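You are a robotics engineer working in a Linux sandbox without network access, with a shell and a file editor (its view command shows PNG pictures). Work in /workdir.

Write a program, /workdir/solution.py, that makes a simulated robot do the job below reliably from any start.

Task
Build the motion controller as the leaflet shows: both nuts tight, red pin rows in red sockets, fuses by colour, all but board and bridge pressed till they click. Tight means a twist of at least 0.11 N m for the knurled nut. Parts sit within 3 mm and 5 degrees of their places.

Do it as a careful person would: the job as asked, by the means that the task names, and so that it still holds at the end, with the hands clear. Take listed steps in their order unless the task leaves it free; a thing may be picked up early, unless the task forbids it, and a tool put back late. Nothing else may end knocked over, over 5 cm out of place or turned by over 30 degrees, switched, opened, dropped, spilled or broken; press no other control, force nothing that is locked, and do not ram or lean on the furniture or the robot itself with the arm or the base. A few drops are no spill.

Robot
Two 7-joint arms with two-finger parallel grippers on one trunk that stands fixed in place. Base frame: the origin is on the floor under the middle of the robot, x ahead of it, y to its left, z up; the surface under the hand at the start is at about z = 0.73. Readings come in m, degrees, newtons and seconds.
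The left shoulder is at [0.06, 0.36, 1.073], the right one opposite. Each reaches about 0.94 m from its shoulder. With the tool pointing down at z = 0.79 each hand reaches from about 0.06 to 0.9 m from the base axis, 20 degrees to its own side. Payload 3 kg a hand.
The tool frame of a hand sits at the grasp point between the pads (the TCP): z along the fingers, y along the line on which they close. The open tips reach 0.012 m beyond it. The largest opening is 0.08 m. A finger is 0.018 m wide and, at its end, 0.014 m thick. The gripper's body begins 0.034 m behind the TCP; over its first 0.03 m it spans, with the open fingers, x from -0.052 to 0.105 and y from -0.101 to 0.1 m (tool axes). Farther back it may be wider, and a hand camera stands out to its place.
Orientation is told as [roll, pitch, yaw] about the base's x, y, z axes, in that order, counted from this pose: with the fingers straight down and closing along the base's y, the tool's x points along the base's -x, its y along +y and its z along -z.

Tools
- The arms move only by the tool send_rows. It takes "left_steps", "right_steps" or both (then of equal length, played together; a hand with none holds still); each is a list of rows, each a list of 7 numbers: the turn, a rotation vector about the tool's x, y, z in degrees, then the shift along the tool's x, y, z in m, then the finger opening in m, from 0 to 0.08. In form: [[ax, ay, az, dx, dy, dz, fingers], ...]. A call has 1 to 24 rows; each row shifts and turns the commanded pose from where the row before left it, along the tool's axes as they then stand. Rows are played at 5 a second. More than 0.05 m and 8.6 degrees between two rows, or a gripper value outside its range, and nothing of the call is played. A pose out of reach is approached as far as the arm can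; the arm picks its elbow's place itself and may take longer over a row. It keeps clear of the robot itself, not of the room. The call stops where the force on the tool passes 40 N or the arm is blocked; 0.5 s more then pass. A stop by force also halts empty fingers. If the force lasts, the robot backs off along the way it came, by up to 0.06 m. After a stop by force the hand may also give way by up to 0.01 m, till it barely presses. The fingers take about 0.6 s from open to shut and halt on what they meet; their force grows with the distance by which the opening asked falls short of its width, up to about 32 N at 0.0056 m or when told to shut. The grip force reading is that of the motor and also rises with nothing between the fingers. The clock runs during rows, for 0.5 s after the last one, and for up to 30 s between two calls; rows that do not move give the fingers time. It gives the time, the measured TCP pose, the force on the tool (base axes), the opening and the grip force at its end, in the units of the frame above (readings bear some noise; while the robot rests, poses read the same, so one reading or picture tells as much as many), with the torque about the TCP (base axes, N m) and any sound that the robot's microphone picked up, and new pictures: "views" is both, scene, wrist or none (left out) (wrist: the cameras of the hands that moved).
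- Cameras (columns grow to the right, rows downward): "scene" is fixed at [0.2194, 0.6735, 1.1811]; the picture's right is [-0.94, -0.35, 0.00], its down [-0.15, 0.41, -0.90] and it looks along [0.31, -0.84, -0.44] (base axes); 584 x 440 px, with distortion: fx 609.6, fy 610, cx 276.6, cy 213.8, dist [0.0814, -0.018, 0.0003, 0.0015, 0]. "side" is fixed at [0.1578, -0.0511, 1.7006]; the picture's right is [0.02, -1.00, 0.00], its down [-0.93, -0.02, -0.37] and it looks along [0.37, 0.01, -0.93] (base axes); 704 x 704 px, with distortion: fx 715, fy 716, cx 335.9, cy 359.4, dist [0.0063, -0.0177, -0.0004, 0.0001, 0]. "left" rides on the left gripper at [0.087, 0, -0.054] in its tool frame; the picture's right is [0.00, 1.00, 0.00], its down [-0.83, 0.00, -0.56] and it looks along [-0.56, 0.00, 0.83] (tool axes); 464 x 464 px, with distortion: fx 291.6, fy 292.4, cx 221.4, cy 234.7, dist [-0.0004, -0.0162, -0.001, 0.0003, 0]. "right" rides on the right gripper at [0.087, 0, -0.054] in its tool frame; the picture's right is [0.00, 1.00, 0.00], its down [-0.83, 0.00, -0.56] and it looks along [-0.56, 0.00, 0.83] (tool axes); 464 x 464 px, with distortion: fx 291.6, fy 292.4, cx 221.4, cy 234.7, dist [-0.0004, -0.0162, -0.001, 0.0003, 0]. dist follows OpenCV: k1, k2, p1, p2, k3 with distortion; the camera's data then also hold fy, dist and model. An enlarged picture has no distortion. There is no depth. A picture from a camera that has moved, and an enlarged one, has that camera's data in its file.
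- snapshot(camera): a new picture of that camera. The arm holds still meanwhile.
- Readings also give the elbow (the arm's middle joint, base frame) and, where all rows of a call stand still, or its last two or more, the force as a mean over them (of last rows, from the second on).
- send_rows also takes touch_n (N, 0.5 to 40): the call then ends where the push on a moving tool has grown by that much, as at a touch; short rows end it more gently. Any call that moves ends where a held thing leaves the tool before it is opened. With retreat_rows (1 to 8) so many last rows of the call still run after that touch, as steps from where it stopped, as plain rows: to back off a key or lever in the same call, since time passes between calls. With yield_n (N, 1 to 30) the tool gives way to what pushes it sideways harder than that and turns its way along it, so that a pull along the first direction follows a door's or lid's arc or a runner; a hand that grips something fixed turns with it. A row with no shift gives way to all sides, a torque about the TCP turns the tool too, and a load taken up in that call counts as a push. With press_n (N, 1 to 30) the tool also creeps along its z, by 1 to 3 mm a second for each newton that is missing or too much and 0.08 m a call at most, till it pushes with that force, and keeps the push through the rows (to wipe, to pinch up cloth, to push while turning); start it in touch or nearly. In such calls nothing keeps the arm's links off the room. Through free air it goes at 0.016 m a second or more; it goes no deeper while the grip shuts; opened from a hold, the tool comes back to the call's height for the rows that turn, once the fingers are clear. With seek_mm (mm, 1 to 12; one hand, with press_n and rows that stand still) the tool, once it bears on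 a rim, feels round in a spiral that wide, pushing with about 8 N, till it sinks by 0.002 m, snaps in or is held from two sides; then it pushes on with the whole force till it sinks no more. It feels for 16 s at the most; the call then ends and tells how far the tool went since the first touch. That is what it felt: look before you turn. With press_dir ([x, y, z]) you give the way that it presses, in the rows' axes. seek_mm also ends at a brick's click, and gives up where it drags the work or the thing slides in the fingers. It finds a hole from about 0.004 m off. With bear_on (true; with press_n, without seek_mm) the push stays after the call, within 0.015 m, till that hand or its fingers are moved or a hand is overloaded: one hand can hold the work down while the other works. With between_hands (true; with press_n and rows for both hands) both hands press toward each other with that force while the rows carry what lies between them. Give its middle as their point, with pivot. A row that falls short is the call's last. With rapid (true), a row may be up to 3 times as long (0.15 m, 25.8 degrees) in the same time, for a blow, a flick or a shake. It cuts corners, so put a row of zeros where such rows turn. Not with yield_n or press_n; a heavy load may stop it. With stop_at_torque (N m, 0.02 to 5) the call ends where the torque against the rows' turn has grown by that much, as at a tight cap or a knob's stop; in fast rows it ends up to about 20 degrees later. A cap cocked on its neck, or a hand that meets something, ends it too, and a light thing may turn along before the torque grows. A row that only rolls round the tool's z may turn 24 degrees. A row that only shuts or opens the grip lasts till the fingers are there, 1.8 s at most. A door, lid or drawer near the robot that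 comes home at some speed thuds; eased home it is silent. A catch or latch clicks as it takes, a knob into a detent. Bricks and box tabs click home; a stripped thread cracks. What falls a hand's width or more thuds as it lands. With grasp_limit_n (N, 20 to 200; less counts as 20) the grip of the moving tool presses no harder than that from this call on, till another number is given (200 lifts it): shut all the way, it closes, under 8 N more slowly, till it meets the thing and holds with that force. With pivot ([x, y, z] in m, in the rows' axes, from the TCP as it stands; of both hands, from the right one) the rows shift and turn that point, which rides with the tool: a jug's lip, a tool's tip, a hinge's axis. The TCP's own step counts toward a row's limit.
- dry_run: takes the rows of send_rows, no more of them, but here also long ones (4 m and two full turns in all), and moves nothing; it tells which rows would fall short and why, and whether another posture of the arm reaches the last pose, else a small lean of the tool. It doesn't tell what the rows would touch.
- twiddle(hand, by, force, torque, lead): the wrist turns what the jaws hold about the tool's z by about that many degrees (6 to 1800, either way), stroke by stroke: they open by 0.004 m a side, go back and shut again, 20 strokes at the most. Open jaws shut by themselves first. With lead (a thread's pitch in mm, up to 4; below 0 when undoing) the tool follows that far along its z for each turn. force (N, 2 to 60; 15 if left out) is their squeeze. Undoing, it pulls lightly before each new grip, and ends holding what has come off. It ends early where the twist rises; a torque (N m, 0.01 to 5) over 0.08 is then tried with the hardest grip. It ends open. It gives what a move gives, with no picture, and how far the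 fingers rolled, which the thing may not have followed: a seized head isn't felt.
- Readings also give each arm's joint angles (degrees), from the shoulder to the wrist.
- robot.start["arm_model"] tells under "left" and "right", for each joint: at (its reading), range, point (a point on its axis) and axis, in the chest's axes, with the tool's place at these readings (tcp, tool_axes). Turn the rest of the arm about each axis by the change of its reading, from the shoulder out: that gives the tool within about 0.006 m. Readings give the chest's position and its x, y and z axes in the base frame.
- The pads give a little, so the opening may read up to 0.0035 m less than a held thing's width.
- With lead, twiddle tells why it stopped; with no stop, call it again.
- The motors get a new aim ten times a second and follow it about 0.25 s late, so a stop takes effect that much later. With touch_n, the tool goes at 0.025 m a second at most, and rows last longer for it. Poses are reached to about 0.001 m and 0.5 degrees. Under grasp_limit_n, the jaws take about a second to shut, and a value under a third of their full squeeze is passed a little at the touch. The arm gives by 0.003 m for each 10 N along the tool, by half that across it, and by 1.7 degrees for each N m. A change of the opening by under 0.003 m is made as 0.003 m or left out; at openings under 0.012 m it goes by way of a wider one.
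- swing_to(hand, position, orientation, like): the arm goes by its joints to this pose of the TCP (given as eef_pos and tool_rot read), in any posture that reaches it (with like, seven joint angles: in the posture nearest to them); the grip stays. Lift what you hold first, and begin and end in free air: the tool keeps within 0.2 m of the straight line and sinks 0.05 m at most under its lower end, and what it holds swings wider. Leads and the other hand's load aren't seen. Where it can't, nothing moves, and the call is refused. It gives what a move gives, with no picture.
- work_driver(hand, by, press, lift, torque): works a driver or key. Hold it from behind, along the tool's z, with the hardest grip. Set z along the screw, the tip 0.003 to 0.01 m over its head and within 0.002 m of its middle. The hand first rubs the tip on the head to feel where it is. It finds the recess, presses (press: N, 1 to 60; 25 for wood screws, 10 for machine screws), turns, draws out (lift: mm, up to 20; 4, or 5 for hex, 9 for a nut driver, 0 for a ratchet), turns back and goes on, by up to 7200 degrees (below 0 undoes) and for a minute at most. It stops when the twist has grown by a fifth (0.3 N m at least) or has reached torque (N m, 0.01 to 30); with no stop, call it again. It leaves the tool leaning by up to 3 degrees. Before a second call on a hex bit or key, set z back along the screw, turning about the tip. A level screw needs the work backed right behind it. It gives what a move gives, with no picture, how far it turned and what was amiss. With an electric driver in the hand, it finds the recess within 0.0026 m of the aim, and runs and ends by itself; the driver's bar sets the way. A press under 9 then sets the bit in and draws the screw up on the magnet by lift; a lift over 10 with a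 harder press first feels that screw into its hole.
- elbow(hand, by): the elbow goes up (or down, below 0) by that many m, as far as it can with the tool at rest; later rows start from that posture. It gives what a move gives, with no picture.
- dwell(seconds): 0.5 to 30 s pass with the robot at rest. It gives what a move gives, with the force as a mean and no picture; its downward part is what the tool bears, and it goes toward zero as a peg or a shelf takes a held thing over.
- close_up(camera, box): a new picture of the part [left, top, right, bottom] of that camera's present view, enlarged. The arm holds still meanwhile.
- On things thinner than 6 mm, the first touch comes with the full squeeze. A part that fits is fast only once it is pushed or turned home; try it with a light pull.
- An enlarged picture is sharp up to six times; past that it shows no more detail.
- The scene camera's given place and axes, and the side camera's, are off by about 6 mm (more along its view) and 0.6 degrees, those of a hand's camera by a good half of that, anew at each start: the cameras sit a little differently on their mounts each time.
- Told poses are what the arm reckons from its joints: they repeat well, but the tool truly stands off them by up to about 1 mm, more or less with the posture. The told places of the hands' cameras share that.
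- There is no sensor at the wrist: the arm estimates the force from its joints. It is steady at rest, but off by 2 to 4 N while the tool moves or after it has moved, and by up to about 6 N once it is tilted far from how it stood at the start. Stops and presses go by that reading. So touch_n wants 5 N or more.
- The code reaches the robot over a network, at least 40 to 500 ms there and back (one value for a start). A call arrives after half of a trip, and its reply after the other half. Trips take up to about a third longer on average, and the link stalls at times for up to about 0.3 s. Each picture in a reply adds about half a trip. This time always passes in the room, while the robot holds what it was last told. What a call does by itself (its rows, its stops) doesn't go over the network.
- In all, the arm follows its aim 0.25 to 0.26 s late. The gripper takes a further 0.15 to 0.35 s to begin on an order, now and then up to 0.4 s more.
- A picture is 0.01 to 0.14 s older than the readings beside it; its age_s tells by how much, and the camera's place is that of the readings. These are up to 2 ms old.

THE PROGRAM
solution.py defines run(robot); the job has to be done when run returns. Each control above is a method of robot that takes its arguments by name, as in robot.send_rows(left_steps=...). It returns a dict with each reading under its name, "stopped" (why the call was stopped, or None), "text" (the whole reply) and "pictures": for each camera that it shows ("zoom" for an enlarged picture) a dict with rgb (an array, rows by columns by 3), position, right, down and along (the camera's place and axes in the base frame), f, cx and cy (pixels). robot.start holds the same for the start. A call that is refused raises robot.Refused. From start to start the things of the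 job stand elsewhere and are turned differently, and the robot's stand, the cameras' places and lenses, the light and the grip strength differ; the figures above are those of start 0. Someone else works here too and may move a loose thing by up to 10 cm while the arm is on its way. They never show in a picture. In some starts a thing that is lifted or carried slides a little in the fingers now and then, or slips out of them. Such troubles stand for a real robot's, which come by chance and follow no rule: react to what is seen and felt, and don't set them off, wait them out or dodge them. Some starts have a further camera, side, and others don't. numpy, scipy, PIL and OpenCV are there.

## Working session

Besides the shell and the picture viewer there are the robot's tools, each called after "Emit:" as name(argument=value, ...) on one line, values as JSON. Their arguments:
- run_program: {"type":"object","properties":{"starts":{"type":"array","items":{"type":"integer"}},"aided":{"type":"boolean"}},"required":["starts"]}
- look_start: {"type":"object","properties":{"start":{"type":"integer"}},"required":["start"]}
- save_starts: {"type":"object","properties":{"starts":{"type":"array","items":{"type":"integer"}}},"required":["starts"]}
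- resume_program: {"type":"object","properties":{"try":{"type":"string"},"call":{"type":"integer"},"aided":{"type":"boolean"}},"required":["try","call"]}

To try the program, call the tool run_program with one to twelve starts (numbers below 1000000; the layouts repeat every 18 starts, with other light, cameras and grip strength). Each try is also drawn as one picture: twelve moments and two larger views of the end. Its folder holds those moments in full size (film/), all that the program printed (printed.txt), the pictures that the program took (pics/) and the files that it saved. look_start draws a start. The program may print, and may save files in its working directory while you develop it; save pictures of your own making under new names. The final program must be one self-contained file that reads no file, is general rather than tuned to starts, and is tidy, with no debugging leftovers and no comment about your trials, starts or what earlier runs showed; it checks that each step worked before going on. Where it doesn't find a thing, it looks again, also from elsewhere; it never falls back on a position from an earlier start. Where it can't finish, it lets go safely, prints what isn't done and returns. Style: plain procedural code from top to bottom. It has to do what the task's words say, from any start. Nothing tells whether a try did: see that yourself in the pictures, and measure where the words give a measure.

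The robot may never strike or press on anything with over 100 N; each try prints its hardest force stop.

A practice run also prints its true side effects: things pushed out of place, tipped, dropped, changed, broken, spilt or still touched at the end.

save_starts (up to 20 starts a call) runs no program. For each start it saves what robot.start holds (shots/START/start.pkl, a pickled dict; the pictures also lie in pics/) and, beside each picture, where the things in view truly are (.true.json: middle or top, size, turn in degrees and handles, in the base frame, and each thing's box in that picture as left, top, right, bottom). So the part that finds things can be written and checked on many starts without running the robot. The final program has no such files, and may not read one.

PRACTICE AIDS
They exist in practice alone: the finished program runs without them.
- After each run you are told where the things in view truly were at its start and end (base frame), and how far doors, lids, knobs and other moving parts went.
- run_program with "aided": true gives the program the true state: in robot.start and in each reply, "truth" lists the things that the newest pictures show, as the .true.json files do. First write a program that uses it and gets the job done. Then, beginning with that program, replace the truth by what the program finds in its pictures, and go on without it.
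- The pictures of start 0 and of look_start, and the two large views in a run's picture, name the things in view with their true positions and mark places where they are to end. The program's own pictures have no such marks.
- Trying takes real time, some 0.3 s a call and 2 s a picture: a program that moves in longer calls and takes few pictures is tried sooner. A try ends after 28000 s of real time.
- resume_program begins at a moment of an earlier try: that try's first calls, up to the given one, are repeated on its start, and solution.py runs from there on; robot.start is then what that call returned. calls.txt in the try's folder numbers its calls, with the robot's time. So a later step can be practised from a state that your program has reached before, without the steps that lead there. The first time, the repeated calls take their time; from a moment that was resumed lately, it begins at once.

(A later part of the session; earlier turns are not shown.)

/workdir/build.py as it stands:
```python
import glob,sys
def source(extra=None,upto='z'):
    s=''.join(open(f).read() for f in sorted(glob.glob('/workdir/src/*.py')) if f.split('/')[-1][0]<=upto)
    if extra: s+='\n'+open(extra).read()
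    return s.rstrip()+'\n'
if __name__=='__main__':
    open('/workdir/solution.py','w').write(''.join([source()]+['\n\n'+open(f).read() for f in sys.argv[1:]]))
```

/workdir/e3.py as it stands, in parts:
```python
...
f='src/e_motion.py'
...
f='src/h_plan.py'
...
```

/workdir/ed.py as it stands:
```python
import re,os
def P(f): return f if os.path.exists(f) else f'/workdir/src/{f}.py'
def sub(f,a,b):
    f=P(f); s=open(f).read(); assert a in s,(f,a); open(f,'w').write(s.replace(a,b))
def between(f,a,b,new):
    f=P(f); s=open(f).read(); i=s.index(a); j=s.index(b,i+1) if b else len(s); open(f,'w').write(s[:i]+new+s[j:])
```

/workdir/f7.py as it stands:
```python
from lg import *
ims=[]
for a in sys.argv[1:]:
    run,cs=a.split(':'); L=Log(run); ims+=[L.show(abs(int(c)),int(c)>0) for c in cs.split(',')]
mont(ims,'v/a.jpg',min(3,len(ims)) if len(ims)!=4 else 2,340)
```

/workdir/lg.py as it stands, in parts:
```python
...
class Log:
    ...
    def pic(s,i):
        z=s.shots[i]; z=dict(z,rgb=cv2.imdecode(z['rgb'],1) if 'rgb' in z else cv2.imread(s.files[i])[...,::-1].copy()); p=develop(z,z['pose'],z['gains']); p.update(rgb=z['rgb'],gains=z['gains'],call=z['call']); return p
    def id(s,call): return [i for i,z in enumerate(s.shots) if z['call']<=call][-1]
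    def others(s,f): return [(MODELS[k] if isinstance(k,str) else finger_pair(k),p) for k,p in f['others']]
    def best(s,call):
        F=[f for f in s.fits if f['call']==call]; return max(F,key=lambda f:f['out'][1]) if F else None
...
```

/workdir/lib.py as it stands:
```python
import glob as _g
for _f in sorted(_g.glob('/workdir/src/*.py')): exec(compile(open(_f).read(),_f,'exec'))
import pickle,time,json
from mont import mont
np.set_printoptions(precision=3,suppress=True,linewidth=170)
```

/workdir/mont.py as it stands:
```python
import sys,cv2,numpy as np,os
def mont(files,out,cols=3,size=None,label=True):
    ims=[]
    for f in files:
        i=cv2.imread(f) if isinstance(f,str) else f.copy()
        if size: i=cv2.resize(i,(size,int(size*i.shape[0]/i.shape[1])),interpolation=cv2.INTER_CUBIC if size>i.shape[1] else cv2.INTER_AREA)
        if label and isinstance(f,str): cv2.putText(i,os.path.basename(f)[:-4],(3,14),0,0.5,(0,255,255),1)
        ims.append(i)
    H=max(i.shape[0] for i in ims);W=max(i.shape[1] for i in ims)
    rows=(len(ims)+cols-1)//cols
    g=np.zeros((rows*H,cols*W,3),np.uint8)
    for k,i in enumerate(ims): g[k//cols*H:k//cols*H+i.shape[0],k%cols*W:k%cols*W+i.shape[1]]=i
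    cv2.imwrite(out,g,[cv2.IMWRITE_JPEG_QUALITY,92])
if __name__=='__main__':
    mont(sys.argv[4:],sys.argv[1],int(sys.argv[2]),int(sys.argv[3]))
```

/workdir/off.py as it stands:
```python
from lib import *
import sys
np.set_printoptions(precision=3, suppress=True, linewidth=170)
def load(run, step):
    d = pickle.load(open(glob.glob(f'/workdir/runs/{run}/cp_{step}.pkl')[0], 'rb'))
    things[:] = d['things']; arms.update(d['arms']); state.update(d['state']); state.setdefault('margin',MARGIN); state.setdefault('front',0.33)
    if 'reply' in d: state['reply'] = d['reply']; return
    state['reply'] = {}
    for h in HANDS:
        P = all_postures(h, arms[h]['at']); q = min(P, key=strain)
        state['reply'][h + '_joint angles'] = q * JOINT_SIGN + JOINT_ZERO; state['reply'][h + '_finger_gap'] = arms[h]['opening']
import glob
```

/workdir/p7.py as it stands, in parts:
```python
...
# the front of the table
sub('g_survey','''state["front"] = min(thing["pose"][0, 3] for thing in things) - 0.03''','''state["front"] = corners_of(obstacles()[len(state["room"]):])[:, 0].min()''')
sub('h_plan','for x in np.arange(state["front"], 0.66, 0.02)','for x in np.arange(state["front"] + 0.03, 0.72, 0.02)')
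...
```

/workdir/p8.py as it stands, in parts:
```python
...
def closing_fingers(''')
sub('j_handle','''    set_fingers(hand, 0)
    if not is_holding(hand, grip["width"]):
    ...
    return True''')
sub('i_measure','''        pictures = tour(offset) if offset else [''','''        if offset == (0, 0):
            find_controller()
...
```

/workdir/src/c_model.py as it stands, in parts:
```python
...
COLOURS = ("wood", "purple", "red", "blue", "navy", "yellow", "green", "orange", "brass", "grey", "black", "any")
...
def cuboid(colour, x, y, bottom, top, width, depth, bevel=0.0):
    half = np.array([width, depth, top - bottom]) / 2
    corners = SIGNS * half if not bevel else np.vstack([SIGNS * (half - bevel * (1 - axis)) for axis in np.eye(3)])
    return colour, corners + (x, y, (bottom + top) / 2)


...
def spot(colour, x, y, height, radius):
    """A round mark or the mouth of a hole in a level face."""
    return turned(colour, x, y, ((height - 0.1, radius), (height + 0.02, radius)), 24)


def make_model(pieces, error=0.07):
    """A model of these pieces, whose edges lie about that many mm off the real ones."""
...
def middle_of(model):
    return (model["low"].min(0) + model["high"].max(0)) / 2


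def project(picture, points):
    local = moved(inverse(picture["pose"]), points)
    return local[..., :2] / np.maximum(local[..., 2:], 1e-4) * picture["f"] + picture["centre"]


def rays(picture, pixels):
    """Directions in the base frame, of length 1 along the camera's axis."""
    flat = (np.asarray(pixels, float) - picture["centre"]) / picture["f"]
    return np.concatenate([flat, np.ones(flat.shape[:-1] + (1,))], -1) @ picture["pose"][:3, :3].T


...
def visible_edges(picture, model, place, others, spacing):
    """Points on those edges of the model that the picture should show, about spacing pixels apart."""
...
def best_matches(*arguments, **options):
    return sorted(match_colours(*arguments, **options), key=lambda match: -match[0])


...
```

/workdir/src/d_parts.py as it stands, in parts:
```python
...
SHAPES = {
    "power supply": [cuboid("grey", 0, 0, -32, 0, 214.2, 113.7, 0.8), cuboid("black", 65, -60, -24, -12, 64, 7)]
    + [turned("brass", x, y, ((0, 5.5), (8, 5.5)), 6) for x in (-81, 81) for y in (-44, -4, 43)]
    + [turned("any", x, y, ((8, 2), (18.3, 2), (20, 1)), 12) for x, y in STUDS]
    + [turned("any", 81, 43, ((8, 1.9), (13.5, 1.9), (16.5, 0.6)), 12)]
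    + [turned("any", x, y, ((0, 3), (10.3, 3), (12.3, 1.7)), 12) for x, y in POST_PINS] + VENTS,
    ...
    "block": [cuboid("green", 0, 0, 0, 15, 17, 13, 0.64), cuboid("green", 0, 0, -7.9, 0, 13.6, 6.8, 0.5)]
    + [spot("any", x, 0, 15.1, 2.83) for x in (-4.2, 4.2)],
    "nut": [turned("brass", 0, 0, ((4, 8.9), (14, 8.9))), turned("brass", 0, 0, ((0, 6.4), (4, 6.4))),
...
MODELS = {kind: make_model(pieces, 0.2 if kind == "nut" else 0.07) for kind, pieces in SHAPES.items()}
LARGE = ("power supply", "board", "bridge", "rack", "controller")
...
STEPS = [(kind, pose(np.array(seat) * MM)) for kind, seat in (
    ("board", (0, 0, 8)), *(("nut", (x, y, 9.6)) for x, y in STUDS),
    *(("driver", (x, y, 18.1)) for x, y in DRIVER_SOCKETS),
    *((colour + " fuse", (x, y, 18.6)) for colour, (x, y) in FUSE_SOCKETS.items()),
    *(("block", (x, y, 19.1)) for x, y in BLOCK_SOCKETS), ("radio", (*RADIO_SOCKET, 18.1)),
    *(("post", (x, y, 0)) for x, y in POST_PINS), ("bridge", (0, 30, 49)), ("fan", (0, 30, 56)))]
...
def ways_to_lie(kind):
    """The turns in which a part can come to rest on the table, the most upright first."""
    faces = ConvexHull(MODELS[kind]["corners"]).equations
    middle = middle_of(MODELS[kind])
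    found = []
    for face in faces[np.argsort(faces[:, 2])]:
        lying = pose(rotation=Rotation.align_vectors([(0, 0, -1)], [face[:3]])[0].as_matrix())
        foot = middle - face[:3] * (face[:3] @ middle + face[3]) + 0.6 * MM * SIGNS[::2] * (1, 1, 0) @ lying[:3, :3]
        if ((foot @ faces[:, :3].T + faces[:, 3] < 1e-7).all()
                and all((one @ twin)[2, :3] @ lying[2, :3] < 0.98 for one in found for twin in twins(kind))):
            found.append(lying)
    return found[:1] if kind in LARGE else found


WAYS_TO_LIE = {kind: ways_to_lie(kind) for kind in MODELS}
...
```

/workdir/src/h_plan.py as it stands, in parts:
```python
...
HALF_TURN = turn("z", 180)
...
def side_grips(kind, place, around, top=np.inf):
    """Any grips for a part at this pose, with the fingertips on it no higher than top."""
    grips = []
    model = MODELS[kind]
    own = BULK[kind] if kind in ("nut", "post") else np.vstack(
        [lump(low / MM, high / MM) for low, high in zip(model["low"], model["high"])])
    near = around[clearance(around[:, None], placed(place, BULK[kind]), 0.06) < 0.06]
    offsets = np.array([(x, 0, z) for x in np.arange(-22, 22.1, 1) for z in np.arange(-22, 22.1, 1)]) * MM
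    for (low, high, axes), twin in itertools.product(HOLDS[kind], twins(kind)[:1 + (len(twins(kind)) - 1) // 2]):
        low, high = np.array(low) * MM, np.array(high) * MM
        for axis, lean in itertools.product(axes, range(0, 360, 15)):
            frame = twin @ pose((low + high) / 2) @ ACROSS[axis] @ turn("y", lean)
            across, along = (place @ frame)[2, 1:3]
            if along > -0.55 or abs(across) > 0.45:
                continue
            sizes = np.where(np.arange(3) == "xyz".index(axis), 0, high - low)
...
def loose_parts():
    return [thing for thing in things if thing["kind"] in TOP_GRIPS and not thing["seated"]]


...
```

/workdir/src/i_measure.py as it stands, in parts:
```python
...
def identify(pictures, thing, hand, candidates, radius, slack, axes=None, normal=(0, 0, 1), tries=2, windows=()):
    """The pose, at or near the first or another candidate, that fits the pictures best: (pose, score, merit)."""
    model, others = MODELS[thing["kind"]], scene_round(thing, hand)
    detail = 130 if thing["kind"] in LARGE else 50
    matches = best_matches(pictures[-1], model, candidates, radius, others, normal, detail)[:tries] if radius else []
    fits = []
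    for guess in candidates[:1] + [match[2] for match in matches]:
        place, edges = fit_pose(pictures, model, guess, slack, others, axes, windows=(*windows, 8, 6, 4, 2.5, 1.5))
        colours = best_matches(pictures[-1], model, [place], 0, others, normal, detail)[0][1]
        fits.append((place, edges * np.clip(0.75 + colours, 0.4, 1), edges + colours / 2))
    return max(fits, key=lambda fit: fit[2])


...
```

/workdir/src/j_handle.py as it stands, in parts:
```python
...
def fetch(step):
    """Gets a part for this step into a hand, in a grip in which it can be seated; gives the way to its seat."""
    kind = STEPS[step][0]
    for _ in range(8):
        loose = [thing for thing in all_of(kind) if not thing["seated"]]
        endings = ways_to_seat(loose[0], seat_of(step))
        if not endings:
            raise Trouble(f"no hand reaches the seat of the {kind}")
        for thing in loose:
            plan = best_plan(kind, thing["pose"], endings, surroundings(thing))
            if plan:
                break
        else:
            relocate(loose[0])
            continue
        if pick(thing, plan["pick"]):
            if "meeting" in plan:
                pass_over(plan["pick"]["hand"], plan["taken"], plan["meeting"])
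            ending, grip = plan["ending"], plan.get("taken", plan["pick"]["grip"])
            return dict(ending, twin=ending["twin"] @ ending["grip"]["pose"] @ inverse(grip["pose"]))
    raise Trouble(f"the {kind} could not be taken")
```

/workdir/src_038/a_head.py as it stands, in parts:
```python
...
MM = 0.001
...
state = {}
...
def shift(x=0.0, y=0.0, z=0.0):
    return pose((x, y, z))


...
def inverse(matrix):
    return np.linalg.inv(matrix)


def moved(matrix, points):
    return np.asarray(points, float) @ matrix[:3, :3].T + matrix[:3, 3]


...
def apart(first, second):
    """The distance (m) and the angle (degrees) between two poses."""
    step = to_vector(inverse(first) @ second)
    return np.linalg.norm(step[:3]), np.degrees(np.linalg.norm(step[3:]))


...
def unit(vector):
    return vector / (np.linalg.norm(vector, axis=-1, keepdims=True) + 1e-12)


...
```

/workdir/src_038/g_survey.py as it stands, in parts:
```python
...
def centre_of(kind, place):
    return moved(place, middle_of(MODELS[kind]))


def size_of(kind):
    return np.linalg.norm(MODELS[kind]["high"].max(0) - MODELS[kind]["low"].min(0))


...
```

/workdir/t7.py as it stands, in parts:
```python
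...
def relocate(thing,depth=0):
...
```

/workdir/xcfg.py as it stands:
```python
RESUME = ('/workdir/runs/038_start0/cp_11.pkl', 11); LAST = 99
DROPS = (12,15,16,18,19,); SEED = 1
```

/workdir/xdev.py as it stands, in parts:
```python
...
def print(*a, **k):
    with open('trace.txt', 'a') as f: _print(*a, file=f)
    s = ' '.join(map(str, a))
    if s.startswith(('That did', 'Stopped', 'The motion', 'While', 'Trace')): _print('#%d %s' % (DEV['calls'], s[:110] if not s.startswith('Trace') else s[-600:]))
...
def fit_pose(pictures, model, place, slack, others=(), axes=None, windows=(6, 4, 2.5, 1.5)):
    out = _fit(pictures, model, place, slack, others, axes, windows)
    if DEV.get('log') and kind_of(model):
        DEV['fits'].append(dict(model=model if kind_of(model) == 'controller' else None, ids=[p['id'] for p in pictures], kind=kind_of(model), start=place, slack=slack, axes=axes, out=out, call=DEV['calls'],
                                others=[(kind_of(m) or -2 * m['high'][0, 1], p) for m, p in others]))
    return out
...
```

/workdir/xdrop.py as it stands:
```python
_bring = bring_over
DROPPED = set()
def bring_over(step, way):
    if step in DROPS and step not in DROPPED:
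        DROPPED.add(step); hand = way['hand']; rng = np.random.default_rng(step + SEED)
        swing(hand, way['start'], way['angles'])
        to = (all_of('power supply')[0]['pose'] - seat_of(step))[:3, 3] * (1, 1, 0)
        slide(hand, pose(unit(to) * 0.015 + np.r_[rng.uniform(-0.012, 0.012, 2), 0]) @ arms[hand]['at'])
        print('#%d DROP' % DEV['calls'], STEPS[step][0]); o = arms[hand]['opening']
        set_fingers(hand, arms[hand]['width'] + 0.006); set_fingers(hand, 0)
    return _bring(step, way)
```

```bash
cd /workdir; export OMP_NUM_THREADS=1; cat > g3.py <<'E'
from lib import *
for k,v in WAYS_TO_LIE.items(): print(k,[w[2,:3].round(2).tolist() for w in v])
E
python3 g3.py > v/before.txt; python3 - <<'E'
from ed import *
sub('d_parts','''    + [spot("any", x, 0, 15.1, 2.83) for x in (-4.2, 4.2)],''','''    + [piece for x in (-4.2, 4.2) for piece in (spot("any", x, 0, 15.1, 2.83), cuboid("black", x, -6.5, 3, 9, 4.9, 0.1))],''')
sub('d_parts','''    faces = ConvexHull(MODELS[kind]["corners"]).equations
''','''    faces = ConvexHull(np.vstack([points * MM for _, points in SHAPES[kind] if np.ptp(points, axis=0).min() > 0.2])).equations
''')
sub('i_measure','''        fits.append((place, edges * np.clip(0.75 + colours, 0.4, 1), edges + colours / 2))''','''        expected = apart(place, candidates[0])[1] < 45
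        fits.append((place, edges * np.clip(0.75 + colours, 0.4, 1), edges + colours / 2 + 0.04 * expected))''')
sub('j_handle','''    kind = STEPS[step][0]
    for _ in range(8):
''','''    kind = STEPS[step][0]
    for thing in loose_parts():
        # A small part that has fallen on another thing is first taken back to the table.
        if thing["kind"] not in LARGE and lowest_point(thing["kind"], thing["pose"]) > state["table"] + 7 * MM:
            relocate(thing)
    for _ in range(8):
''')
sub('g_survey','''    model = MODELS[kind]
    middle = moved(lying, middle_of(model))
    lowest = moved(lying, model["corners"])[:, 2].min()
    return shift(point[0] - middle[0], point[1] - middle[1], state["table"] - lowest) @ lying
''','''    middle = centre_of(kind, lying)
    return shift(point[0] - middle[0], point[1] - middle[1], state["table"] - lowest_point(kind, lying)) @ lying
''')
sub('g_survey','''def size_of(''','''def lowest_point(kind, place):
    return moved(place, MODELS[kind]["corners"])[:, 2].min()


def size_of(''')
E
python3 g3.py > v/after.txt; diff v/before.txt v/after.txt; cat v/after.txt | cut -c1-220; cat f9.py
```

```text
8,9c8,9
< block [[0.0, 0.0, 1.0], [-0.0, -1.0, 0.0], [-1.0, 0.0, 0.0], [0.0, 1.0, 0.0], [1.0, 0.0, 0.0], [-0.0, 0.0, -1.0]]
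< nut [[0.0, 0.0, 1.0], [0.13, -0.84, 0.53], [-0.45, -0.89, 0.0], [-0.0, 0.0, -1.0]]
---
> block [[0.0, 0.0, 1.0], [1.0, 0.0, 0.0], [-0.0, -1.0, 0.0], [0.0, 1.0, 0.0], [-1.0, 0.0, 0.0], [-0.0, 0.0, -1.0]]
> nut [[0.0, 0.0, 1.0], [-0.39, -0.76, 0.53], [-0.71, 0.71, 0.0], [-0.0, 0.0, -1.0]]
power supply [[0.0, 0.0, 1.0]]
board [[0.0, 0.0, 1.0]]
bridge [[0.0, 0.0, 1.0]]
rack [[0.0, 0.0, 1.0]]
fan [[0.0, 0.0, 1.0], [1.0, 0.0, 0.0], [-0.0, 0.0, -1.0]]
driver [[0.0, 0.0, 1.0], [0.0, 0.98, -0.22], [-0.0, -0.98, -0.22], [0.97, 0.0, -0.23], [-0.97, 0.0, -0.23], [-0.0, 0.0, -1.0]]
radio [[0.0, 0.0, 1.0], [1.0, 0.0, 0.04], [-1.0, 0.0, 0.04], [0.0, 1.0, 0.0], [-0.0, -1.0, 0.0], [0.83, 0.0, -0.55], [-0.83, 0.0, -0.55], [-0.0, 0.0, -1.0]]
block [[0.0, 0.0, 1.0], [1.0, 0.0, 0.0], [-0.0, -1.0, 0.0], [0.0, 1.0, 0.0], [-1.0, 0.0, 0.0], [-0.0, 0.0, -1.0]]
nut [[0.0, 0.0, 1.0], [-0.39, -0.76, 0.53], [-0.71, 0.71, 0.0], [-0.0, 0.0, -1.0]]
post [[0.0, 0.0, 1.0], [0.89, 0.45, 0.0], [-0.0, 0.0, -1.0]]
red fuse [[-0.0, -1.0, 0.04], [1.0, 0.0, 0.03], [-0.0, 0.0, -1.0]]
blue fuse [[-0.0, -1.0, 0.04], [1.0, 0.0, 0.03], [-0.0, 0.0, -1.0]]
yellow fuse [[-0.0, -1.0, 0.04], [1.0, 0.0, 0.03], [-0.0, 0.0, -1.0]]
from lg import *
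import off,time
np.set_printoptions(precision=2, suppress=True, linewidth=170)
def test(run,cp,call,kind,near=None):
    L=Log(run); off.load(run,cp); i=L.id(call); pics=[L.pic(i-1),L.pic(i)]
    f=[f for f in L.fits if f['call']==pics[1]['call'] and f['kind']==kind][0]
    thing=min([t for t in all_of(kind) if not t['seated']],key=lambda t:(not t['lost'],np.linalg.norm(t['pose'][:3,3]-f['start'][:3,3]))); thing['pose']=f['start']; centre=centre_of(kind,f['start'])
    for a in arms.values(): a['thing']=None; a['at']=shift(z=2)
    t=time.time(); P=[explained(p,thing) for p in pics]; t1=time.time()-t
    reach=0.01+size_of(kind)/2; pts=strays(kind,P,centre-reach,centre+reach,reach/15); print(kind,(np.array(pts[:2]).reshape(-1,3)-centre)*1000)
    if not pts: return [cv2.resize(bgr(p),(340,340)) for p in pics]+[cv2.cvtColor(cv2.resize(P[1]['shares'][0],(340,340)),8)]
    C=match_freely(kind,P,pts[0]); t2=time.time()-t
    fits=[identify(P,thing,'right',[c],0,(3,3,3,8,8,8),windows=(20,14,10)) for c in C]
    print(np.array([f[1:] for f in fits]).T,'%.1f %.1f %.1f'%(t1,t2,time.time()-t)); b=max(fits,key=lambda f:f[2])[0]; print(centre_of(kind,b)*1000,b[2,:3])
    return [overlay(cv2.resize(bgr(p),(340,340),interpolation=cv2.INTER_AREA),p,MODELS[kind],b,scene_round(thing,'right')) for p in pics]+[cv2.cvtColor(cv2.resize(P[1]['shares'][0],(340,340)),8)]
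if __name__=='__main__':
    ims=[]
    for a in sys.argv[1:]:
        run,cp,call,kind=a.split(':'); ims.append(np.hstack(test(run,cp,int(call),kind.replace('_',' '))))
    cv2.imwrite('v/a.jpg',np.vstack(ims))
```

```bash
cd /workdir; export OMP_NUM_THREADS=1; cat > mkm.py <<'E'
"""mkm.py RUN:CP:FIRST:LAST:DROPS:SEED ... : one dev build for several resumes"""
import sys,pickle,os
cfg={}
for a in sys.argv[1:]:
    run,cp,first,last,drops,seed=(a.split(':')+['']*6)[:6]; p=f'/workdir/runs/{run}/cp_{cp}.pkl'; d=pickle.load(open(p,'rb'))
    cfg[float(d['reply']['time_s'])]=(p,int(first or cp),int(last or 99),[int(x) for x in drops.split(',') if x],int(seed or 0)); print(run,'call',d['calls'],d['reply']['time_s'])
open('xcfg.py','w').write(f'CFG = {cfg!r}\n')
os.system('python3 build.py xdev.py xcfg.py xrun.py xdrop.py xmulti.py')
E
cat > xmulti.py <<'E'
_run = run
def run(robot):
    global RESUME, LAST, DROPS, SEED
    path, first, LAST, DROPS, SEED = CFG[min(CFG, key=lambda t: abs(t - robot.start['time_s']))]
    RESUME = (path, first); _run(robot)
E
python3 mkm.py 041_start0:r611:12::15,16,18,19:1 038_start4:r470:9::10,13,17,19:2
```

```text
041_start0 call 611 1068.7
038_start4 call 470 787.8
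```

Emit:
resume_program(try="041_start0", call=611)

```text
start 0: the program ran to its end; ended at 1859 s after 537 calls; force stops 0; side effects: none; picture: runs/042_start0/film.png
truly, at the start (base frame, m): power supply middle [0.503, -0.131, 0.755], turned -90.0 degrees; control board middle [0.603, 0.095, 0.742], turned -70.0 degrees; fan bridge middle [0.383, -0.11, 0.736], turned 91.0 degrees; stepper driver middle [0.442, 0.121, 0.737], turned -56.0 degrees; stepper driver middle [0.569, 0.26, 0.737], turned -10.0 degrees; stepper driver middle [0.469, 0.238, 0.737], turned -176.0 degrees; stepper driver middle [0.38, 0.204, 0.737], turned -178.0 degrees; stepper driver middle [0.423, 0.058, 0.737], turned 23.0 degrees; stepper driver middle [0.385, 0.156, 0.737], turned 66.0 degrees; radio module middle [0.392, -0.346, 0.738], turned 6.0 degrees; ten amp fuse middle [0.579, -0.39, 0.733], turned -101.0 degrees; fifteen amp fuse middle [0.621, -0.211, 0.733], turned 50.0 degrees; twenty amp fuse middle [0.665, -0.327, 0.745], turned -89.0 degrees; terminal block middle [0.488, -0.268, 0.736], turned 58.0 degrees; terminal block middle [0.671, -0.121, 0.736], turned 108.0 degrees; terminal block middle [0.61, -0.091, 0.736], turned -112.0 degrees
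truly, at the end (base frame, m): power supply middle [0.502, -0.132, 0.755], turned -91.0 degrees; control board middle [0.505, -0.132, 0.782], turned -90.0 degrees; fan bridge middle [0.535, -0.133, 0.819], turned -91.0 degrees; stepper driver middle [0.536, -0.12, 0.787], turned -90.0 degrees; stepper driver middle [0.535, -0.192, 0.787], turned -91.0 degrees; stepper driver middle [0.536, -0.096, 0.787], turned -91.0 degrees; stepper driver middle [0.536, -0.072, 0.787], turned -91.0 degrees; stepper driver middle [0.536, -0.144, 0.787], turned -90.0 degrees; stepper driver middle [0.535, -0.168, 0.787], turned -91.0 degrees; radio module middle [0.468, -0.176, 0.783], turned -90.0 degrees; ten amp fuse middle [0.501, -0.082, 0.785], turned 89.0 degrees; fifteen amp fuse middle [0.501, -0.106, 0.785], turned 90.0 degrees; twenty amp fuse middle [0.5, -0.162, 0.785], turned -90.0 degrees; terminal block middle [0.466, -0.13, 0.785], turned -91.0 degrees; terminal block middle [0.466, -0.076, 0.785], turned 90.0 degrees; terminal block middle [0.466, -0.103, 0.785], turned -90.0 degrees
#781 That did not work: the radio has left the hand.
#850 That did not work: the post has left the hand.
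#887 That did not work: the left arm was stopped on its way: stopped (right hand): the held thing left the tool; th
#973 That did not work: the bridge has left the hand.
#1046 That did not work: the bridge has left the hand.
#1094 That did not work: the fan has left the hand.
#1146 The motion controller is built.
```

Emit:
resume_program(try="038_start4", call=470)

```text
start 4: the program ran to its end; ended at 1452 s after 372 calls; force stops 0; side effects: none; picture: runs/043_start4/film.png
truly, at the start (base frame, m): power supply middle [0.49, -0.124, 0.755], turned 134.0 degrees; control board middle [0.489, 0.11, 0.742], turned -87.0 degrees; fan bridge middle [0.327, -0.133, 0.736], turned -90.0 degrees; stepper driver middle [0.361, 0.188, 0.737], turned -139.0 degrees; stepper driver middle [0.268, -0.066, 0.737], turned 144.0 degrees; stepper driver middle [0.657, 0.097, 0.737], turned 64.0 degrees; stepper driver middle [0.304, 0.059, 0.737], turned -173.0 degrees; stepper driver middle [0.39, 0.029, 0.737], turned 177.0 degrees; stepper driver middle [0.589, 0.03, 0.737], turned -169.0 degrees; radio module middle [0.402, -0.433, 0.738], turned -130.0 degrees; ten amp fuse middle [0.608, -0.422, 0.733], turned -140.0 degrees; fifteen amp fuse middle [0.586, -0.299, 0.733], turned 175.0 degrees; twenty amp fuse middle [0.551, -0.381, 0.736], turned -16.0 degrees; terminal block middle [0.265, -0.207, 0.736], turned 140.0 degrees; terminal block middle [0.465, -0.468, 0.736], turned -42.0 degrees; terminal block middle [0.3, -0.434, 0.736], turned 121.0 degrees
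truly, at the end (base frame, m): power supply middle [0.489, -0.126, 0.755], turned 135.0 degrees; control board middle [0.487, -0.128, 0.782], turned 135.0 degrees; fan bridge middle [0.327, -0.133, 0.736], turned -90.0 degrees; stepper driver middle [0.49, -0.176, 0.788], turned 135.0 degrees; stepper driver middle [0.456, -0.142, 0.787], turned 135.0 degrees; stepper driver middle [0.439, -0.125, 0.787], turned 135.0 degrees; stepper driver middle [0.422, -0.108, 0.788], turned 135.0 degrees; stepper driver middle [0.473, -0.159, 0.787], turned 135.0 degrees; stepper driver middle [0.507, -0.193, 0.787], turned 135.0 degrees; radio module middle [0.402, -0.433, 0.738], turned -130.0 degrees; ten amp fuse middle [0.525, -0.161, 0.785], turned 135.0 degrees; fifteen amp fuse middle [0.475, -0.138, 0.781], turned 128.0 degrees; twenty amp fuse middle [0.482, 0.061, 0.733], turned 45.0 degrees; terminal block middle [0.265, -0.207, 0.736], turned 140.0 degrees; terminal block middle [0.465, -0.468, 0.736], turned -42.0 degrees; terminal block middle [0.3, -0.434, 0.736], turned 121.0 degrees
#500 That did not work: the red fuse can't be moved.
#515 That did not work: the red fuse can't be moved.
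#530 That did not work: the red fuse can't be moved.
#651 That did not work: the blue fuse has left the hand.
#745 That did not work: the blue fuse can't be found.
#761 That did not work: the blue fuse can't be moved.
#781 That did not work: the blue fuse can't be moved.
#801 That did not work: the blue fuse can't be moved.
#821 That did not work: the blue fuse can't be moved.
#841 That did not work: the blue fuse can't be moved.
#841 Stopped: the blue fuse can't be moved.
```

```bash
cd /workdir; export OMP_NUM_THREADS=1; awk '/CHECKPOINT 13 /{exit} 1' runs/042_start0/trace.txt | grep -v "That did\|CHECKP\|gap\|height\|measure_controller" | head -52 | cut -c1-130; echo; awk '/CHECKPOINT r651 /{f=1} /CHECKPOINT r761 /{exit} f' runs/043_start4/trace.txt | awk '/measure_anew (right|left)/{ if ($NF>b) {b=$NF; l=$0}; next} {if (l) print l; l=""; b=0; print}' | cut -c1-130
```

```text
#612 t=1070 cpu=1 find_again block at [0.468, -0.0762, 0.7379] up 1.00
#621 t=1079 cpu=2 measure_anew block at [0.468, -0.0762, 0.7379] up 1.00
  #625 measure_anew right [ 2.1 -0.  -0.2 -1.5 -8.7 -1.9] 0.25
  #625 measure_anew right [  0.    0.  -48.5   0.    0.    0. ] 0.00
  #625 measure_anew right [  3.6   0.  -47.9   0.  -90.    0. ] 0.00
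  #625 measure_anew right [  0.   -3.6 -49.9 -90.    0.    0. ] 0.00
  #625 measure_anew right [  0.    3.6 -49.8  90.    0.    0. ] 0.00
  #625 measure_anew right [ -3.6   0.  -47.9   0.   90.    0. ] 0.00
  #625 measure_anew right [  0.    0.  -41.3   0.  180.    0. ] 0.00
  #625 measure_anew right [  1.6   0.8  -4.5  -0.    0.  -90.9] 0.74
  #625 measure_anew right [  1.4   0.9   8.  126.7 124.2   2. ] 0.43
  #625 measure_anew right [ 1.6  0.8 -4.6 -0.1 -0.1 89.1] 0.78
  #625 measure_anew right [   1.1    0.1    8.3 -124.3  122.3    1.4] 0.40
  #625 measure_anew right [  0.9   2.    9.  126.2 113.   -8.6] 0.31
  #625 measure_anew right [   1.     1.6    8.6  123.5 -130.6    8.2] 0.50
  #625 measure_anew right [-3.3  1.8  7.3 94.7 92.5 42.7] 0.35
  #625 measure_anew right [ -1.8  -4.    6.9 -19.1 130.8  52.7] 0.25
  #625 measure_anew right [ -0.2  -3.8   7.3 -13.9 146.3  68.5] 0.29
  #625 measure_anew right [ 1.6  0.8 -4.6 -0.1 -0.1 89.3] 0.80
#625 t=1085 cpu=8 relocate block at [0.4847, -0.0791, 0.7818] up 1.00
#625 t=1085 cpu=10 pick block at [0.4847, -0.0791, 0.7818] up 1.00 right cost 1.6 w 17.0
  #628 measure_loose right [-0.1  0.1 -0.1 -0.   0.  -0. ] 0.96
  #630 measure_loose right [-0.1 -0.4 -0.5  0.2  0.  -0.1] 0.70
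  #634 measure_held right [-0.1  0.1 -0.3  0.4 -0.1  0. ] 0.92
  #634 measure_held right [-0.1  0.  -0.4  0.5 -0.1  0. ] 0.94
#634 t=1103 cpu=11 put_down [0.467, 0.06, 0.738]
  #636 measure_held right [ 0.  -0.1 -0.  -0.   0.   0. ] 0.96
  #636 measure_held right [ 0.  -0.1 -0.1 -0.   0.   0. ] 0.97
  #638 send_rows STOPPED: stopped in row 9 (right hand): the force on the tool changed by as much as was asked
#641 t=1116 cpu=11 pick block at [0.467, 0.06, 0.7379] up 1.00 right cost 0.5 w 13.0
  #644 measure_loose right [-0.5 -0.3  0.2 -0.  -0.3  0.4] 0.95
  #646 measure_loose right [ 0.1  0.   0.1  0.1 -0.2 -0. ] 0.86
  #650 measure_held right [ 0.1  0.2 -0.1  0.4  0.1  0.1] 0.74
  #650 measure_held right [0.4 0.2 0.  0.5 0.  0.1] 0.74
#650 t=1127 cpu=12 enter 12 block right
  #652 measure_held right [0.1 0.  0.1 0.1 0.  0. ] 0.76
  #652 measure_held right [ 0.3  0.   0.2  0.1 -0.1  0.1] 0.81
  #655 measure_held right [ 0.1  0.   0.1  0.  -0.  -0. ] 0.82
  #655 measure_held right [ 0.3  0.   0.2  0.1 -0.1  0. ] 0.81
  #659 send_rows STOPPED: stopped in row 7 (right hand): the force on the tool changed by as much as was asked
  #662 {'heard': 'snap'}

CHECKPOINT r651 call 651 time 1060.0
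#652 t=1061 cpu=47 find_again blue fuse at [0.5081, -0.1488, 0.7323] up 0.04
#661 t=1071 cpu=48 measure_anew blue fuse at [0.5081, -0.1488, 0.7323] up 0.04
  #665 measure_anew right [-10.6  -0.4  -8.9  -2.7   0.7   1.2] 0.05
#665 t=1077 cpu=51 measure_anew blue fuse at [0.5081, -0.1488, 0.7323] up 0.04
#669 t=1085 cpu=54 measure_anew blue fuse at [0.5081, -0.1488, 0.7323] up 0.04
#673 t=1093 cpu=57 find_controller 
  #675 find_controller right [-0.5  0.4 -0.9  0.1  0.1 -0.1] 0.82
  #677 find_controller right [ 0.  -0.1 -0.1  0.1  0.1 -0. ] 0.79
#702 t=1117 cpu=61 measure_anew blue fuse at [0.5081, -0.1488, 0.7323] up 0.04
  #707 measure_anew right [-17.6 -14.7   7.1 107.5 -49.5  26.7] 0.16
#707 t=1127 cpu=65 measure_anew blue fuse at [0.5081, -0.1488, 0.7323] up 0.04
  #711 measure_anew right [ -5.   -0.7 -17.9  -1.9  -1.9  -0.8] 0.10
#736 t=1156 cpu=70 measure_anew blue fuse at [0.5081, -0.1488, 0.7323] up 0.04
  #741 measure_anew right [ 1.1 -0.7 -3.4 -1.  -0.7  4.8] 0.01
#741 t=1164 cpu=71 measure_anew blue fuse at [0.5081, -0.1488, 0.7323] up 0.04
  #745 measure_anew right [   8.9    6.1   -2.    18.8 -114.4   67.9] 0.40
#745 TROUBLE in find_again: the blue fuse can't be found
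That did not work: the blue fuse can't be found.
CHECKPOINT r745 call 745 time 1170.4
#745 t=1170 cpu=75 find_again blue fuse at [0.5081, -0.1488, 0.7323] up 0.04
#753 t=1180 cpu=76 measure_anew blue fuse at [0.5081, -0.1488, 0.7323] up 0.04
  #757 measure_anew right [-3.  -0.2 -4.9  0.4  0.  -0.1] 0.07
#757 t=1187 cpu=79 measure_anew blue fuse at [0.5081, -0.1488, 0.7323] up 0.04
  #761 measure_anew right [ 10.1  21.8  15.7  14.9 -99.3  47.4] 0.56
#761 t=1195 cpu=83 relocate blue fuse at [0.4868, -0.1307, 0.7647] up 0.64
#761 TROUBLE in relocate: the blue fuse can't be moved
That did not work: the blue fuse can't be moved.
```

```bash
cd /workdir; export OMP_NUM_THREADS=1; python3 f7.py 042_start0:625,628,644 043_start4:-655,-660,665,743,745,761
```

```text
(no output)
```

View /workdir/v/a.jpg

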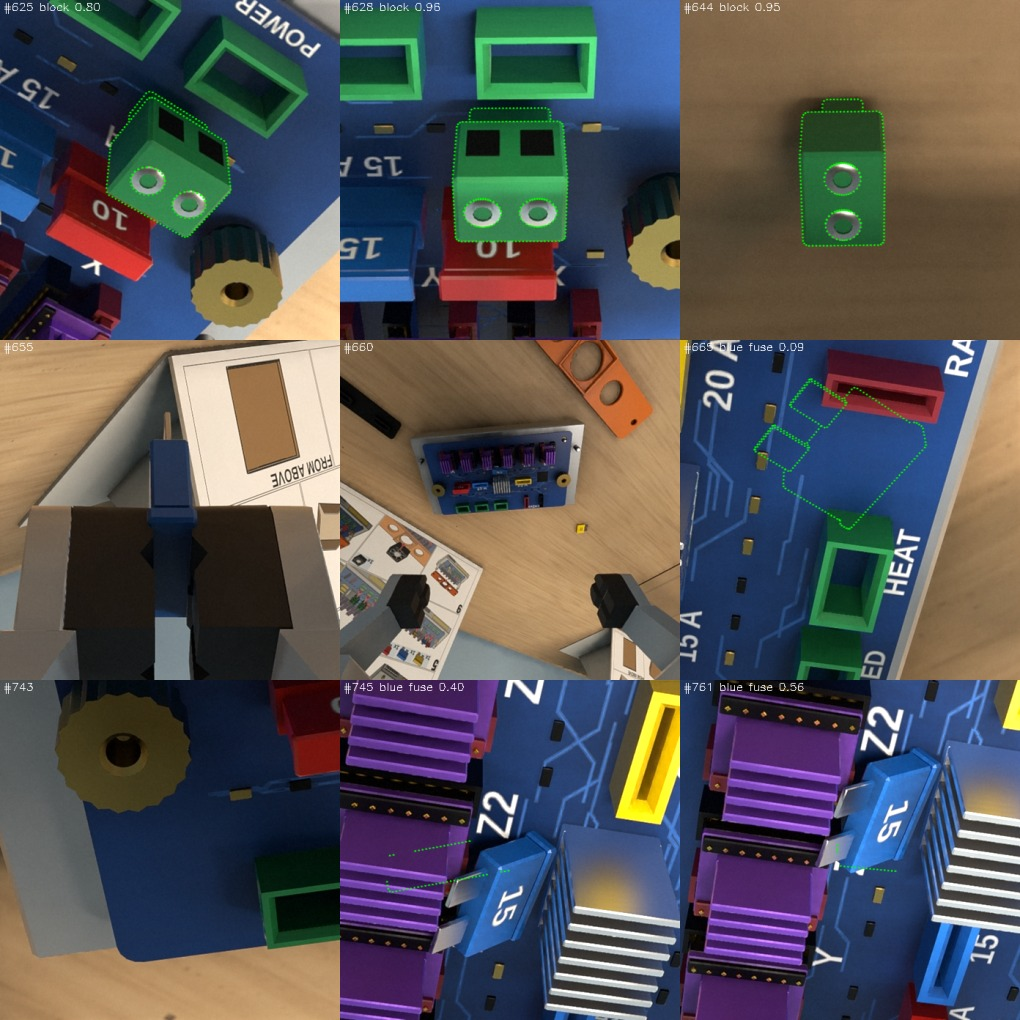

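```bash
cd /workdir; export OMP_NUM_THREADS=1; python3 - <<'E'
from lg import *
import off
L=Log('042_start0'); off.load('041_start0','r611')
for c in (625,628,630):
    p=L.pic(L.id(c)); f=L.best(c); P=f['out'][0]; O=L.others(f)
    for Q in (P,P@HALF_TURN):
        pl,e=fit_pose([p],MODELS['block'],Q,(3,3,3,8,8,8),O,windows=(8,6,4,2.5,1.5)); E=visible_edges(p,MODELS['block'],pl,O,5)
        print(c,round(e,2),round(best_matches(p,MODELS['block'],[pl],0,O,detail=50)[0][1],2),len(E['points']),np.bincount(E['inside']))
p=L.pic(L.id(628)); Q=L.best(628)['out'][0]@HALF_TURN
u=project(p,moved(Q,[(0.0042,-0.0065,0.006)]))[0].astype(int); print(p['rgb'][u[1],u[0]],p['gains'],dict(zip(COLOURS,p['shares'][:,u[1],u[0]].tolist())))
L=Log('043_start4'); p=L.pic(L.id(745)); im=p['rgb']*p['gains']
for n,(u,v) in dict(fuse=(200,330),fuse2=(240,260),side=(175,270),board=(330,100),board2=(180,440),board3=(400,230)).items():
    c=im[v-3:v+4,u-3:u+4].mean((0,1)); print(n,c.round(),cv2.cvtColor(np.float32(c)[None,None],cv2.COLOR_RGB2HSV).round(2))
E
```

```text
625 0.99 0.85 213 [  0   0   0   0   0   0 142   0   0   0   0  71]
625 0.92 0.94 293 [  0   0   0   0   0   0 142   0   0   0  80  71]
628 0.96 0.83 250 [  0   0   0   0   0   0 154   0   0   0   0  96]
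628 0.79 0.96 346 [  0   0   0   0   0   0 154   0   0   0  96  96]
630 0.85 0.8 378 [  0   0   0   0   0   0 230   0   0   0   0 148]
630 0.66 0.94 528 [  0   0   0   0   0   0 230   0   0   0 150 148]
[13 12 12] [1.079 1.072 1.05 ] {'wood': 0, 'purple': 0, 'red': 0, 'blue': 0, 'navy': 0, 'yellow': 0, 'green': 0, 'orange': 0, 'brass': 0, 'grey': 0, 'black': 255, 'any': 127}
fuse [ 53. 105. 179.] [[[215.26   0.7  178.64]]]
fuse2 [ 49.  99. 167.] [[[214.51   0.71 167.31]]]
side [ 86.  91. 109.] [[[226.57   0.21 109.33]]]
board [ 45.  68. 113.] [[[219.94   0.6  112.53]]]
board2 [28. 42. 72.] [[[221.1    0.6   71.81]]]
board3 [ 67.  85. 132.] [[[223.23   0.5  131.78]]]
```

```bash
cd /workdir; export OMP_NUM_THREADS=1; python3 - <<'E'
from lg import *
L=Log('042_start0'); D=[]
base=[s for s in SHAPES['block'] if s[0]!='black']; M0=make_model(base)
for c in (623,625,628,630):
    p=L.pic(L.id(c)); f=L.best(c) or L.best(625); P=f['out'][0]; O=L.others(f)
    P,_=fit_pose([p],M0,P,(1,1,1,3,3,3),O); 
    if moved(inverse(P),p['pose'][:3,3])[1]>0: P=P@HALF_TURN
    eye=moved(inverse(P),p['pose'][:3,3]); m=np.uint8(p['rgb'].astype(float)[...,1]<0.5*np.median(p['rgb'][...,1][p['shares'][6]>200]))
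    n,lab,st,ce=cv2.connectedComponentsWithStats(m)
    for i in range(1,n):
        v,u=np.nonzero(lab==i); w=rays(p,np.c_[u,v])@P[:3,:3]; X=(eye+w*((-0.0065-eye[1])/w[:,1:2]))/MM
        if len(u)>200 and abs(X[:,0]).max()<9 and 0<X[:,2].mean()<15: print(c,unit(eye).round(2),np.percentile(X[:,[0,2]],[0.3,99.7],axis=0).T.round(2).tolist())
    D.append((p,P,O))
for pr in (0.05,0.15,0.3):
  for z0,z1,w in ((3,9,4.9),(3.2,9,4.8),(3.2,8.8,4.8),(3,9,4.6),(3.4,9,4.6),(3.3,8.9,4.6)):
    M=make_model(base+[cuboid('black',x,-6.5,z0,z1,w,2*pr) for x in (-4.2,4.2)])
    print(pr,z0,z1,w,[round(fit_pose([p],M,P,(1,1,1,3,3,3),O)[1],2) for p,P,O in D])
E
```

```text
623 [-0.31 -0.46  0.84] [[-6.68, -1.62], [2.7, 9.32]]
623 [-0.31 -0.46  0.84] [[1.63, 6.83], [2.73, 9.38]]
625 [ 0.32 -0.44  0.84] [[1.55, 6.78], [2.63, 9.33]]
625 [ 0.32 -0.44  0.84] [[-6.84, -1.65], [2.68, 9.31]]
628 [-0.   -0.62  0.79] [[1.63, 6.73], [2.85, 9.36]]
628 [-0.   -0.62  0.79] [[-6.72, -1.62], [2.91, 9.24]]
630 [-0.01 -0.72  0.69] [[1.62, 6.77], [2.91, 9.32]]
630 [-0.01 -0.72  0.69] [[-6.77, -1.61], [2.87, 9.29]]
0.05 3 9 4.9 [np.float64(0.92), np.float64(0.93), np.float64(0.79), np.float64(0.66)]
0.05 3.2 9 4.8 [np.float64(0.86), np.float64(0.86), np.float64(0.71), np.float64(0.64)]
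0.05 3.2 8.8 4.8 [np.float64(0.83), np.float64(0.81), np.float64(0.71), np.float64(0.63)]
0.05 3 9 4.6 [np.float64(0.86), np.float64(0.86), np.float64(0.75), np.float64(0.66)]
0.05 3.4 9 4.6 [np.float64(0.83), np.float64(0.82), np.float64(0.71), np.float64(0.62)]
0.05 3.3 8.9 4.6 [np.float64(0.8), np.float64(0.8), np.float64(0.71), np.float64(0.64)]
0.15 3 9 4.9 [np.float64(0.91), np.float64(0.91), np.float64(0.84), np.float64(0.69)]
0.15 3.2 9 4.8 [np.float64(0.9), np.float64(0.9), np.float64(0.8), np.float64(0.66)]
0.15 3.2 8.8 4.8 [np.float64(0.9), np.float64(0.9), np.float64(0.81), np.float64(0.66)]
0.15 3 9 4.6 [np.float64(0.87), np.float64(0.87), np.float64(0.79), np.float64(0.7)]
0.15 3.4 9 4.6 [np.float64(0.85), np.float64(0.82), np.float64(0.74), np.float64(0.67)]
0.15 3.3 8.9 4.6 [np.float64(0.88), np.float64(0.87), np.float64(0.77), np.float64(0.66)]
0.3 3 9 4.9 [np.float64(0.86), np.float64(0.88), np.float64(0.8), np.float64(0.67)]
0.3 3.2 9 4.8 [np.float64(0.91), np.float64(0.9), np.float64(0.83), np.float64(0.71)]
0.3 3.2 8.8 4.8 [np.float64(0.9), np.float64(0.9), np.float64(0.83), np.float64(0.71)]
0.3 3 9 4.6 [np.float64(0.86), np.float64(0.86), np.float64(0.75), np.float64(0.68)]
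0.3 3.4 9 4.6 [np.float64(0.9), np.float64(0.91), np.float64(0.8), np.float64(0.67)]
0.3 3.3 8.9 4.6 [np.float64(0.9), np.float64(0.9), np.float64(0.81), np.float64(0.71)]
```

```bash
cd /workdir; export OMP_NUM_THREADS=1; python3 - <<'E'
from ed import *
sub('d_parts','''    + [piece for x in (-4.2, 4.2) for piece in (spot("any", x, 0, 15.1, 2.83), cuboid("black", x, -6.5, 3, 9, 4.9, 0.1))],''','''    + [spot("any", x, 0, 15.1, 2.83) for x in (-4.2, 4.2)] + [cuboid("black", x, -6.6, 3.1, 9.3, 5.1, 0.2) for x in (-4.2, 4.2)],''')
sub('d_parts','np.ptp(points, axis=0).min() > 0.2]','np.ptp(points, axis=0).min() > 0.3]')
E
cat > g4.py <<'E'
from lg import *
from collections import defaultdict
R=defaultdict(list)
for run in sys.argv[1:]:
    L=Log(run)
    for c in sorted({f['call'] for f in L.fits if f['kind'] in('driver','radio','block')}):
        f=L.best(c)
        if f['out'][1]<0.4 or f['kind'] not in('driver','radio','block'): continue
        p=L.pic(f['ids'][-1]); P=f['out'][0]; O=L.others(f)
        s=[best_matches(p,MODELS[f['kind']],[Q],0,O,detail=50)[0][1] for Q in (P,P@HALF_TURN)]
        R[f['kind'],str(f['slack'][:3])].append((round(s[0]-s[1],2),run[-6:],c))
for k,v in sorted(R.items()): v.sort(); print(k,len(v),'median',v[len(v)//2][0],[(float(a),b,c) for a,b,c in v[:4]])
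E
timeout 550 python3 g4.py 038_start3 038_start6 037_start1 037_start9
```

```text
('block', '(0.3, 0.3, 0.7)') 29 median 0.11 [(-0.02, 'start9', 832), (-0.01, 'start6', 716), (-0.01, 'start6', 773), (0.0, 'start1', 755)]
('block', '(0.5, 0.3, 3)') 44 median -0.0 [(-0.01, 'start1', 757), (-0.01, 'start1', 760), (-0.01, 'start6', 669), (-0.01, 'start6', 740)]
('block', '(2, 2, 1.5)') 24 median 0.0 [(-0.01, 'start1', 788), (-0.01, 'start1', 790), (-0.01, 'start6', 763), (-0.0, 'start1', 747)]
('block', '(3, 3, 0.5)') 36 median 0.18 [(-0.03, 'start6', 736), (0.05, 'start9', 932), (0.11, 'start6', 734), (0.12, 'start6', 694)]
('driver', '(0.3, 0.3, 0.7)') 26 median 0.22 [(0.11, 'start9', 462), (0.12, 'start9', 588), (0.13, 'start6', 255), (0.14, 'start6', 221)]
('driver', '(0.5, 0.3, 3)') 100 median 0.22 [(0.06, 'start6', 361), (0.09, 'start3', 225), (0.09, 'start6', 353), (0.09, 'start9', 426)]
('driver', '(2, 2, 1.5)') 48 median 0.21 [(-0.06, 'start6', 345), (-0.02, 'start6', 343), (0.13, 'start9', 454), (0.14, 'start9', 420)]
('driver', '(3, 0.3, 3)') 1 median 0.12 [(0.12, 'start6', 368)]
('driver', '(3, 3, 0.5)') 56 median 0.34 [(-0.42, 'start3', 154), (-0.41, 'start3', 243), (-0.37, 'start9', 443), (-0.35, 'start9', 369)]
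('driver', '(3, 3, 3)') 3 median 0.2 [(0.11, 'start6', 328), (0.2, 'start3', 203), (0.21, 'start1', 277)]
('driver', '(np.float64(1.7418932946653192), np.float64(1.7418932946653192), 0.3)') 3 median 0.06 [(0.06, 'start1', 273), (0.06, 'start6', 324), (0.13, 'start3', 199)]
('radio', '(0.3, 0.3, 0.7)') 4 median 0.14 [(0.09, 'start9', 996), (0.13, 'start6', 800), (0.14, 'start1', 858), (0.18, 'start1', 860)]
('radio', '(0.5, 0.3, 3)') 8 median 0.15 [(0.08, 'start6', 795), (0.1, 'start9', 994), (0.1, 'start9', 999), (0.12, 'start6', 797)]
('radio', '(3, 3, 0.5)') 8 median 0.2 [(0.17, 'start1', 854), (0.18, 'start3', 731), (0.2, 'start1', 852), (0.2, 'start3', 729)]
```

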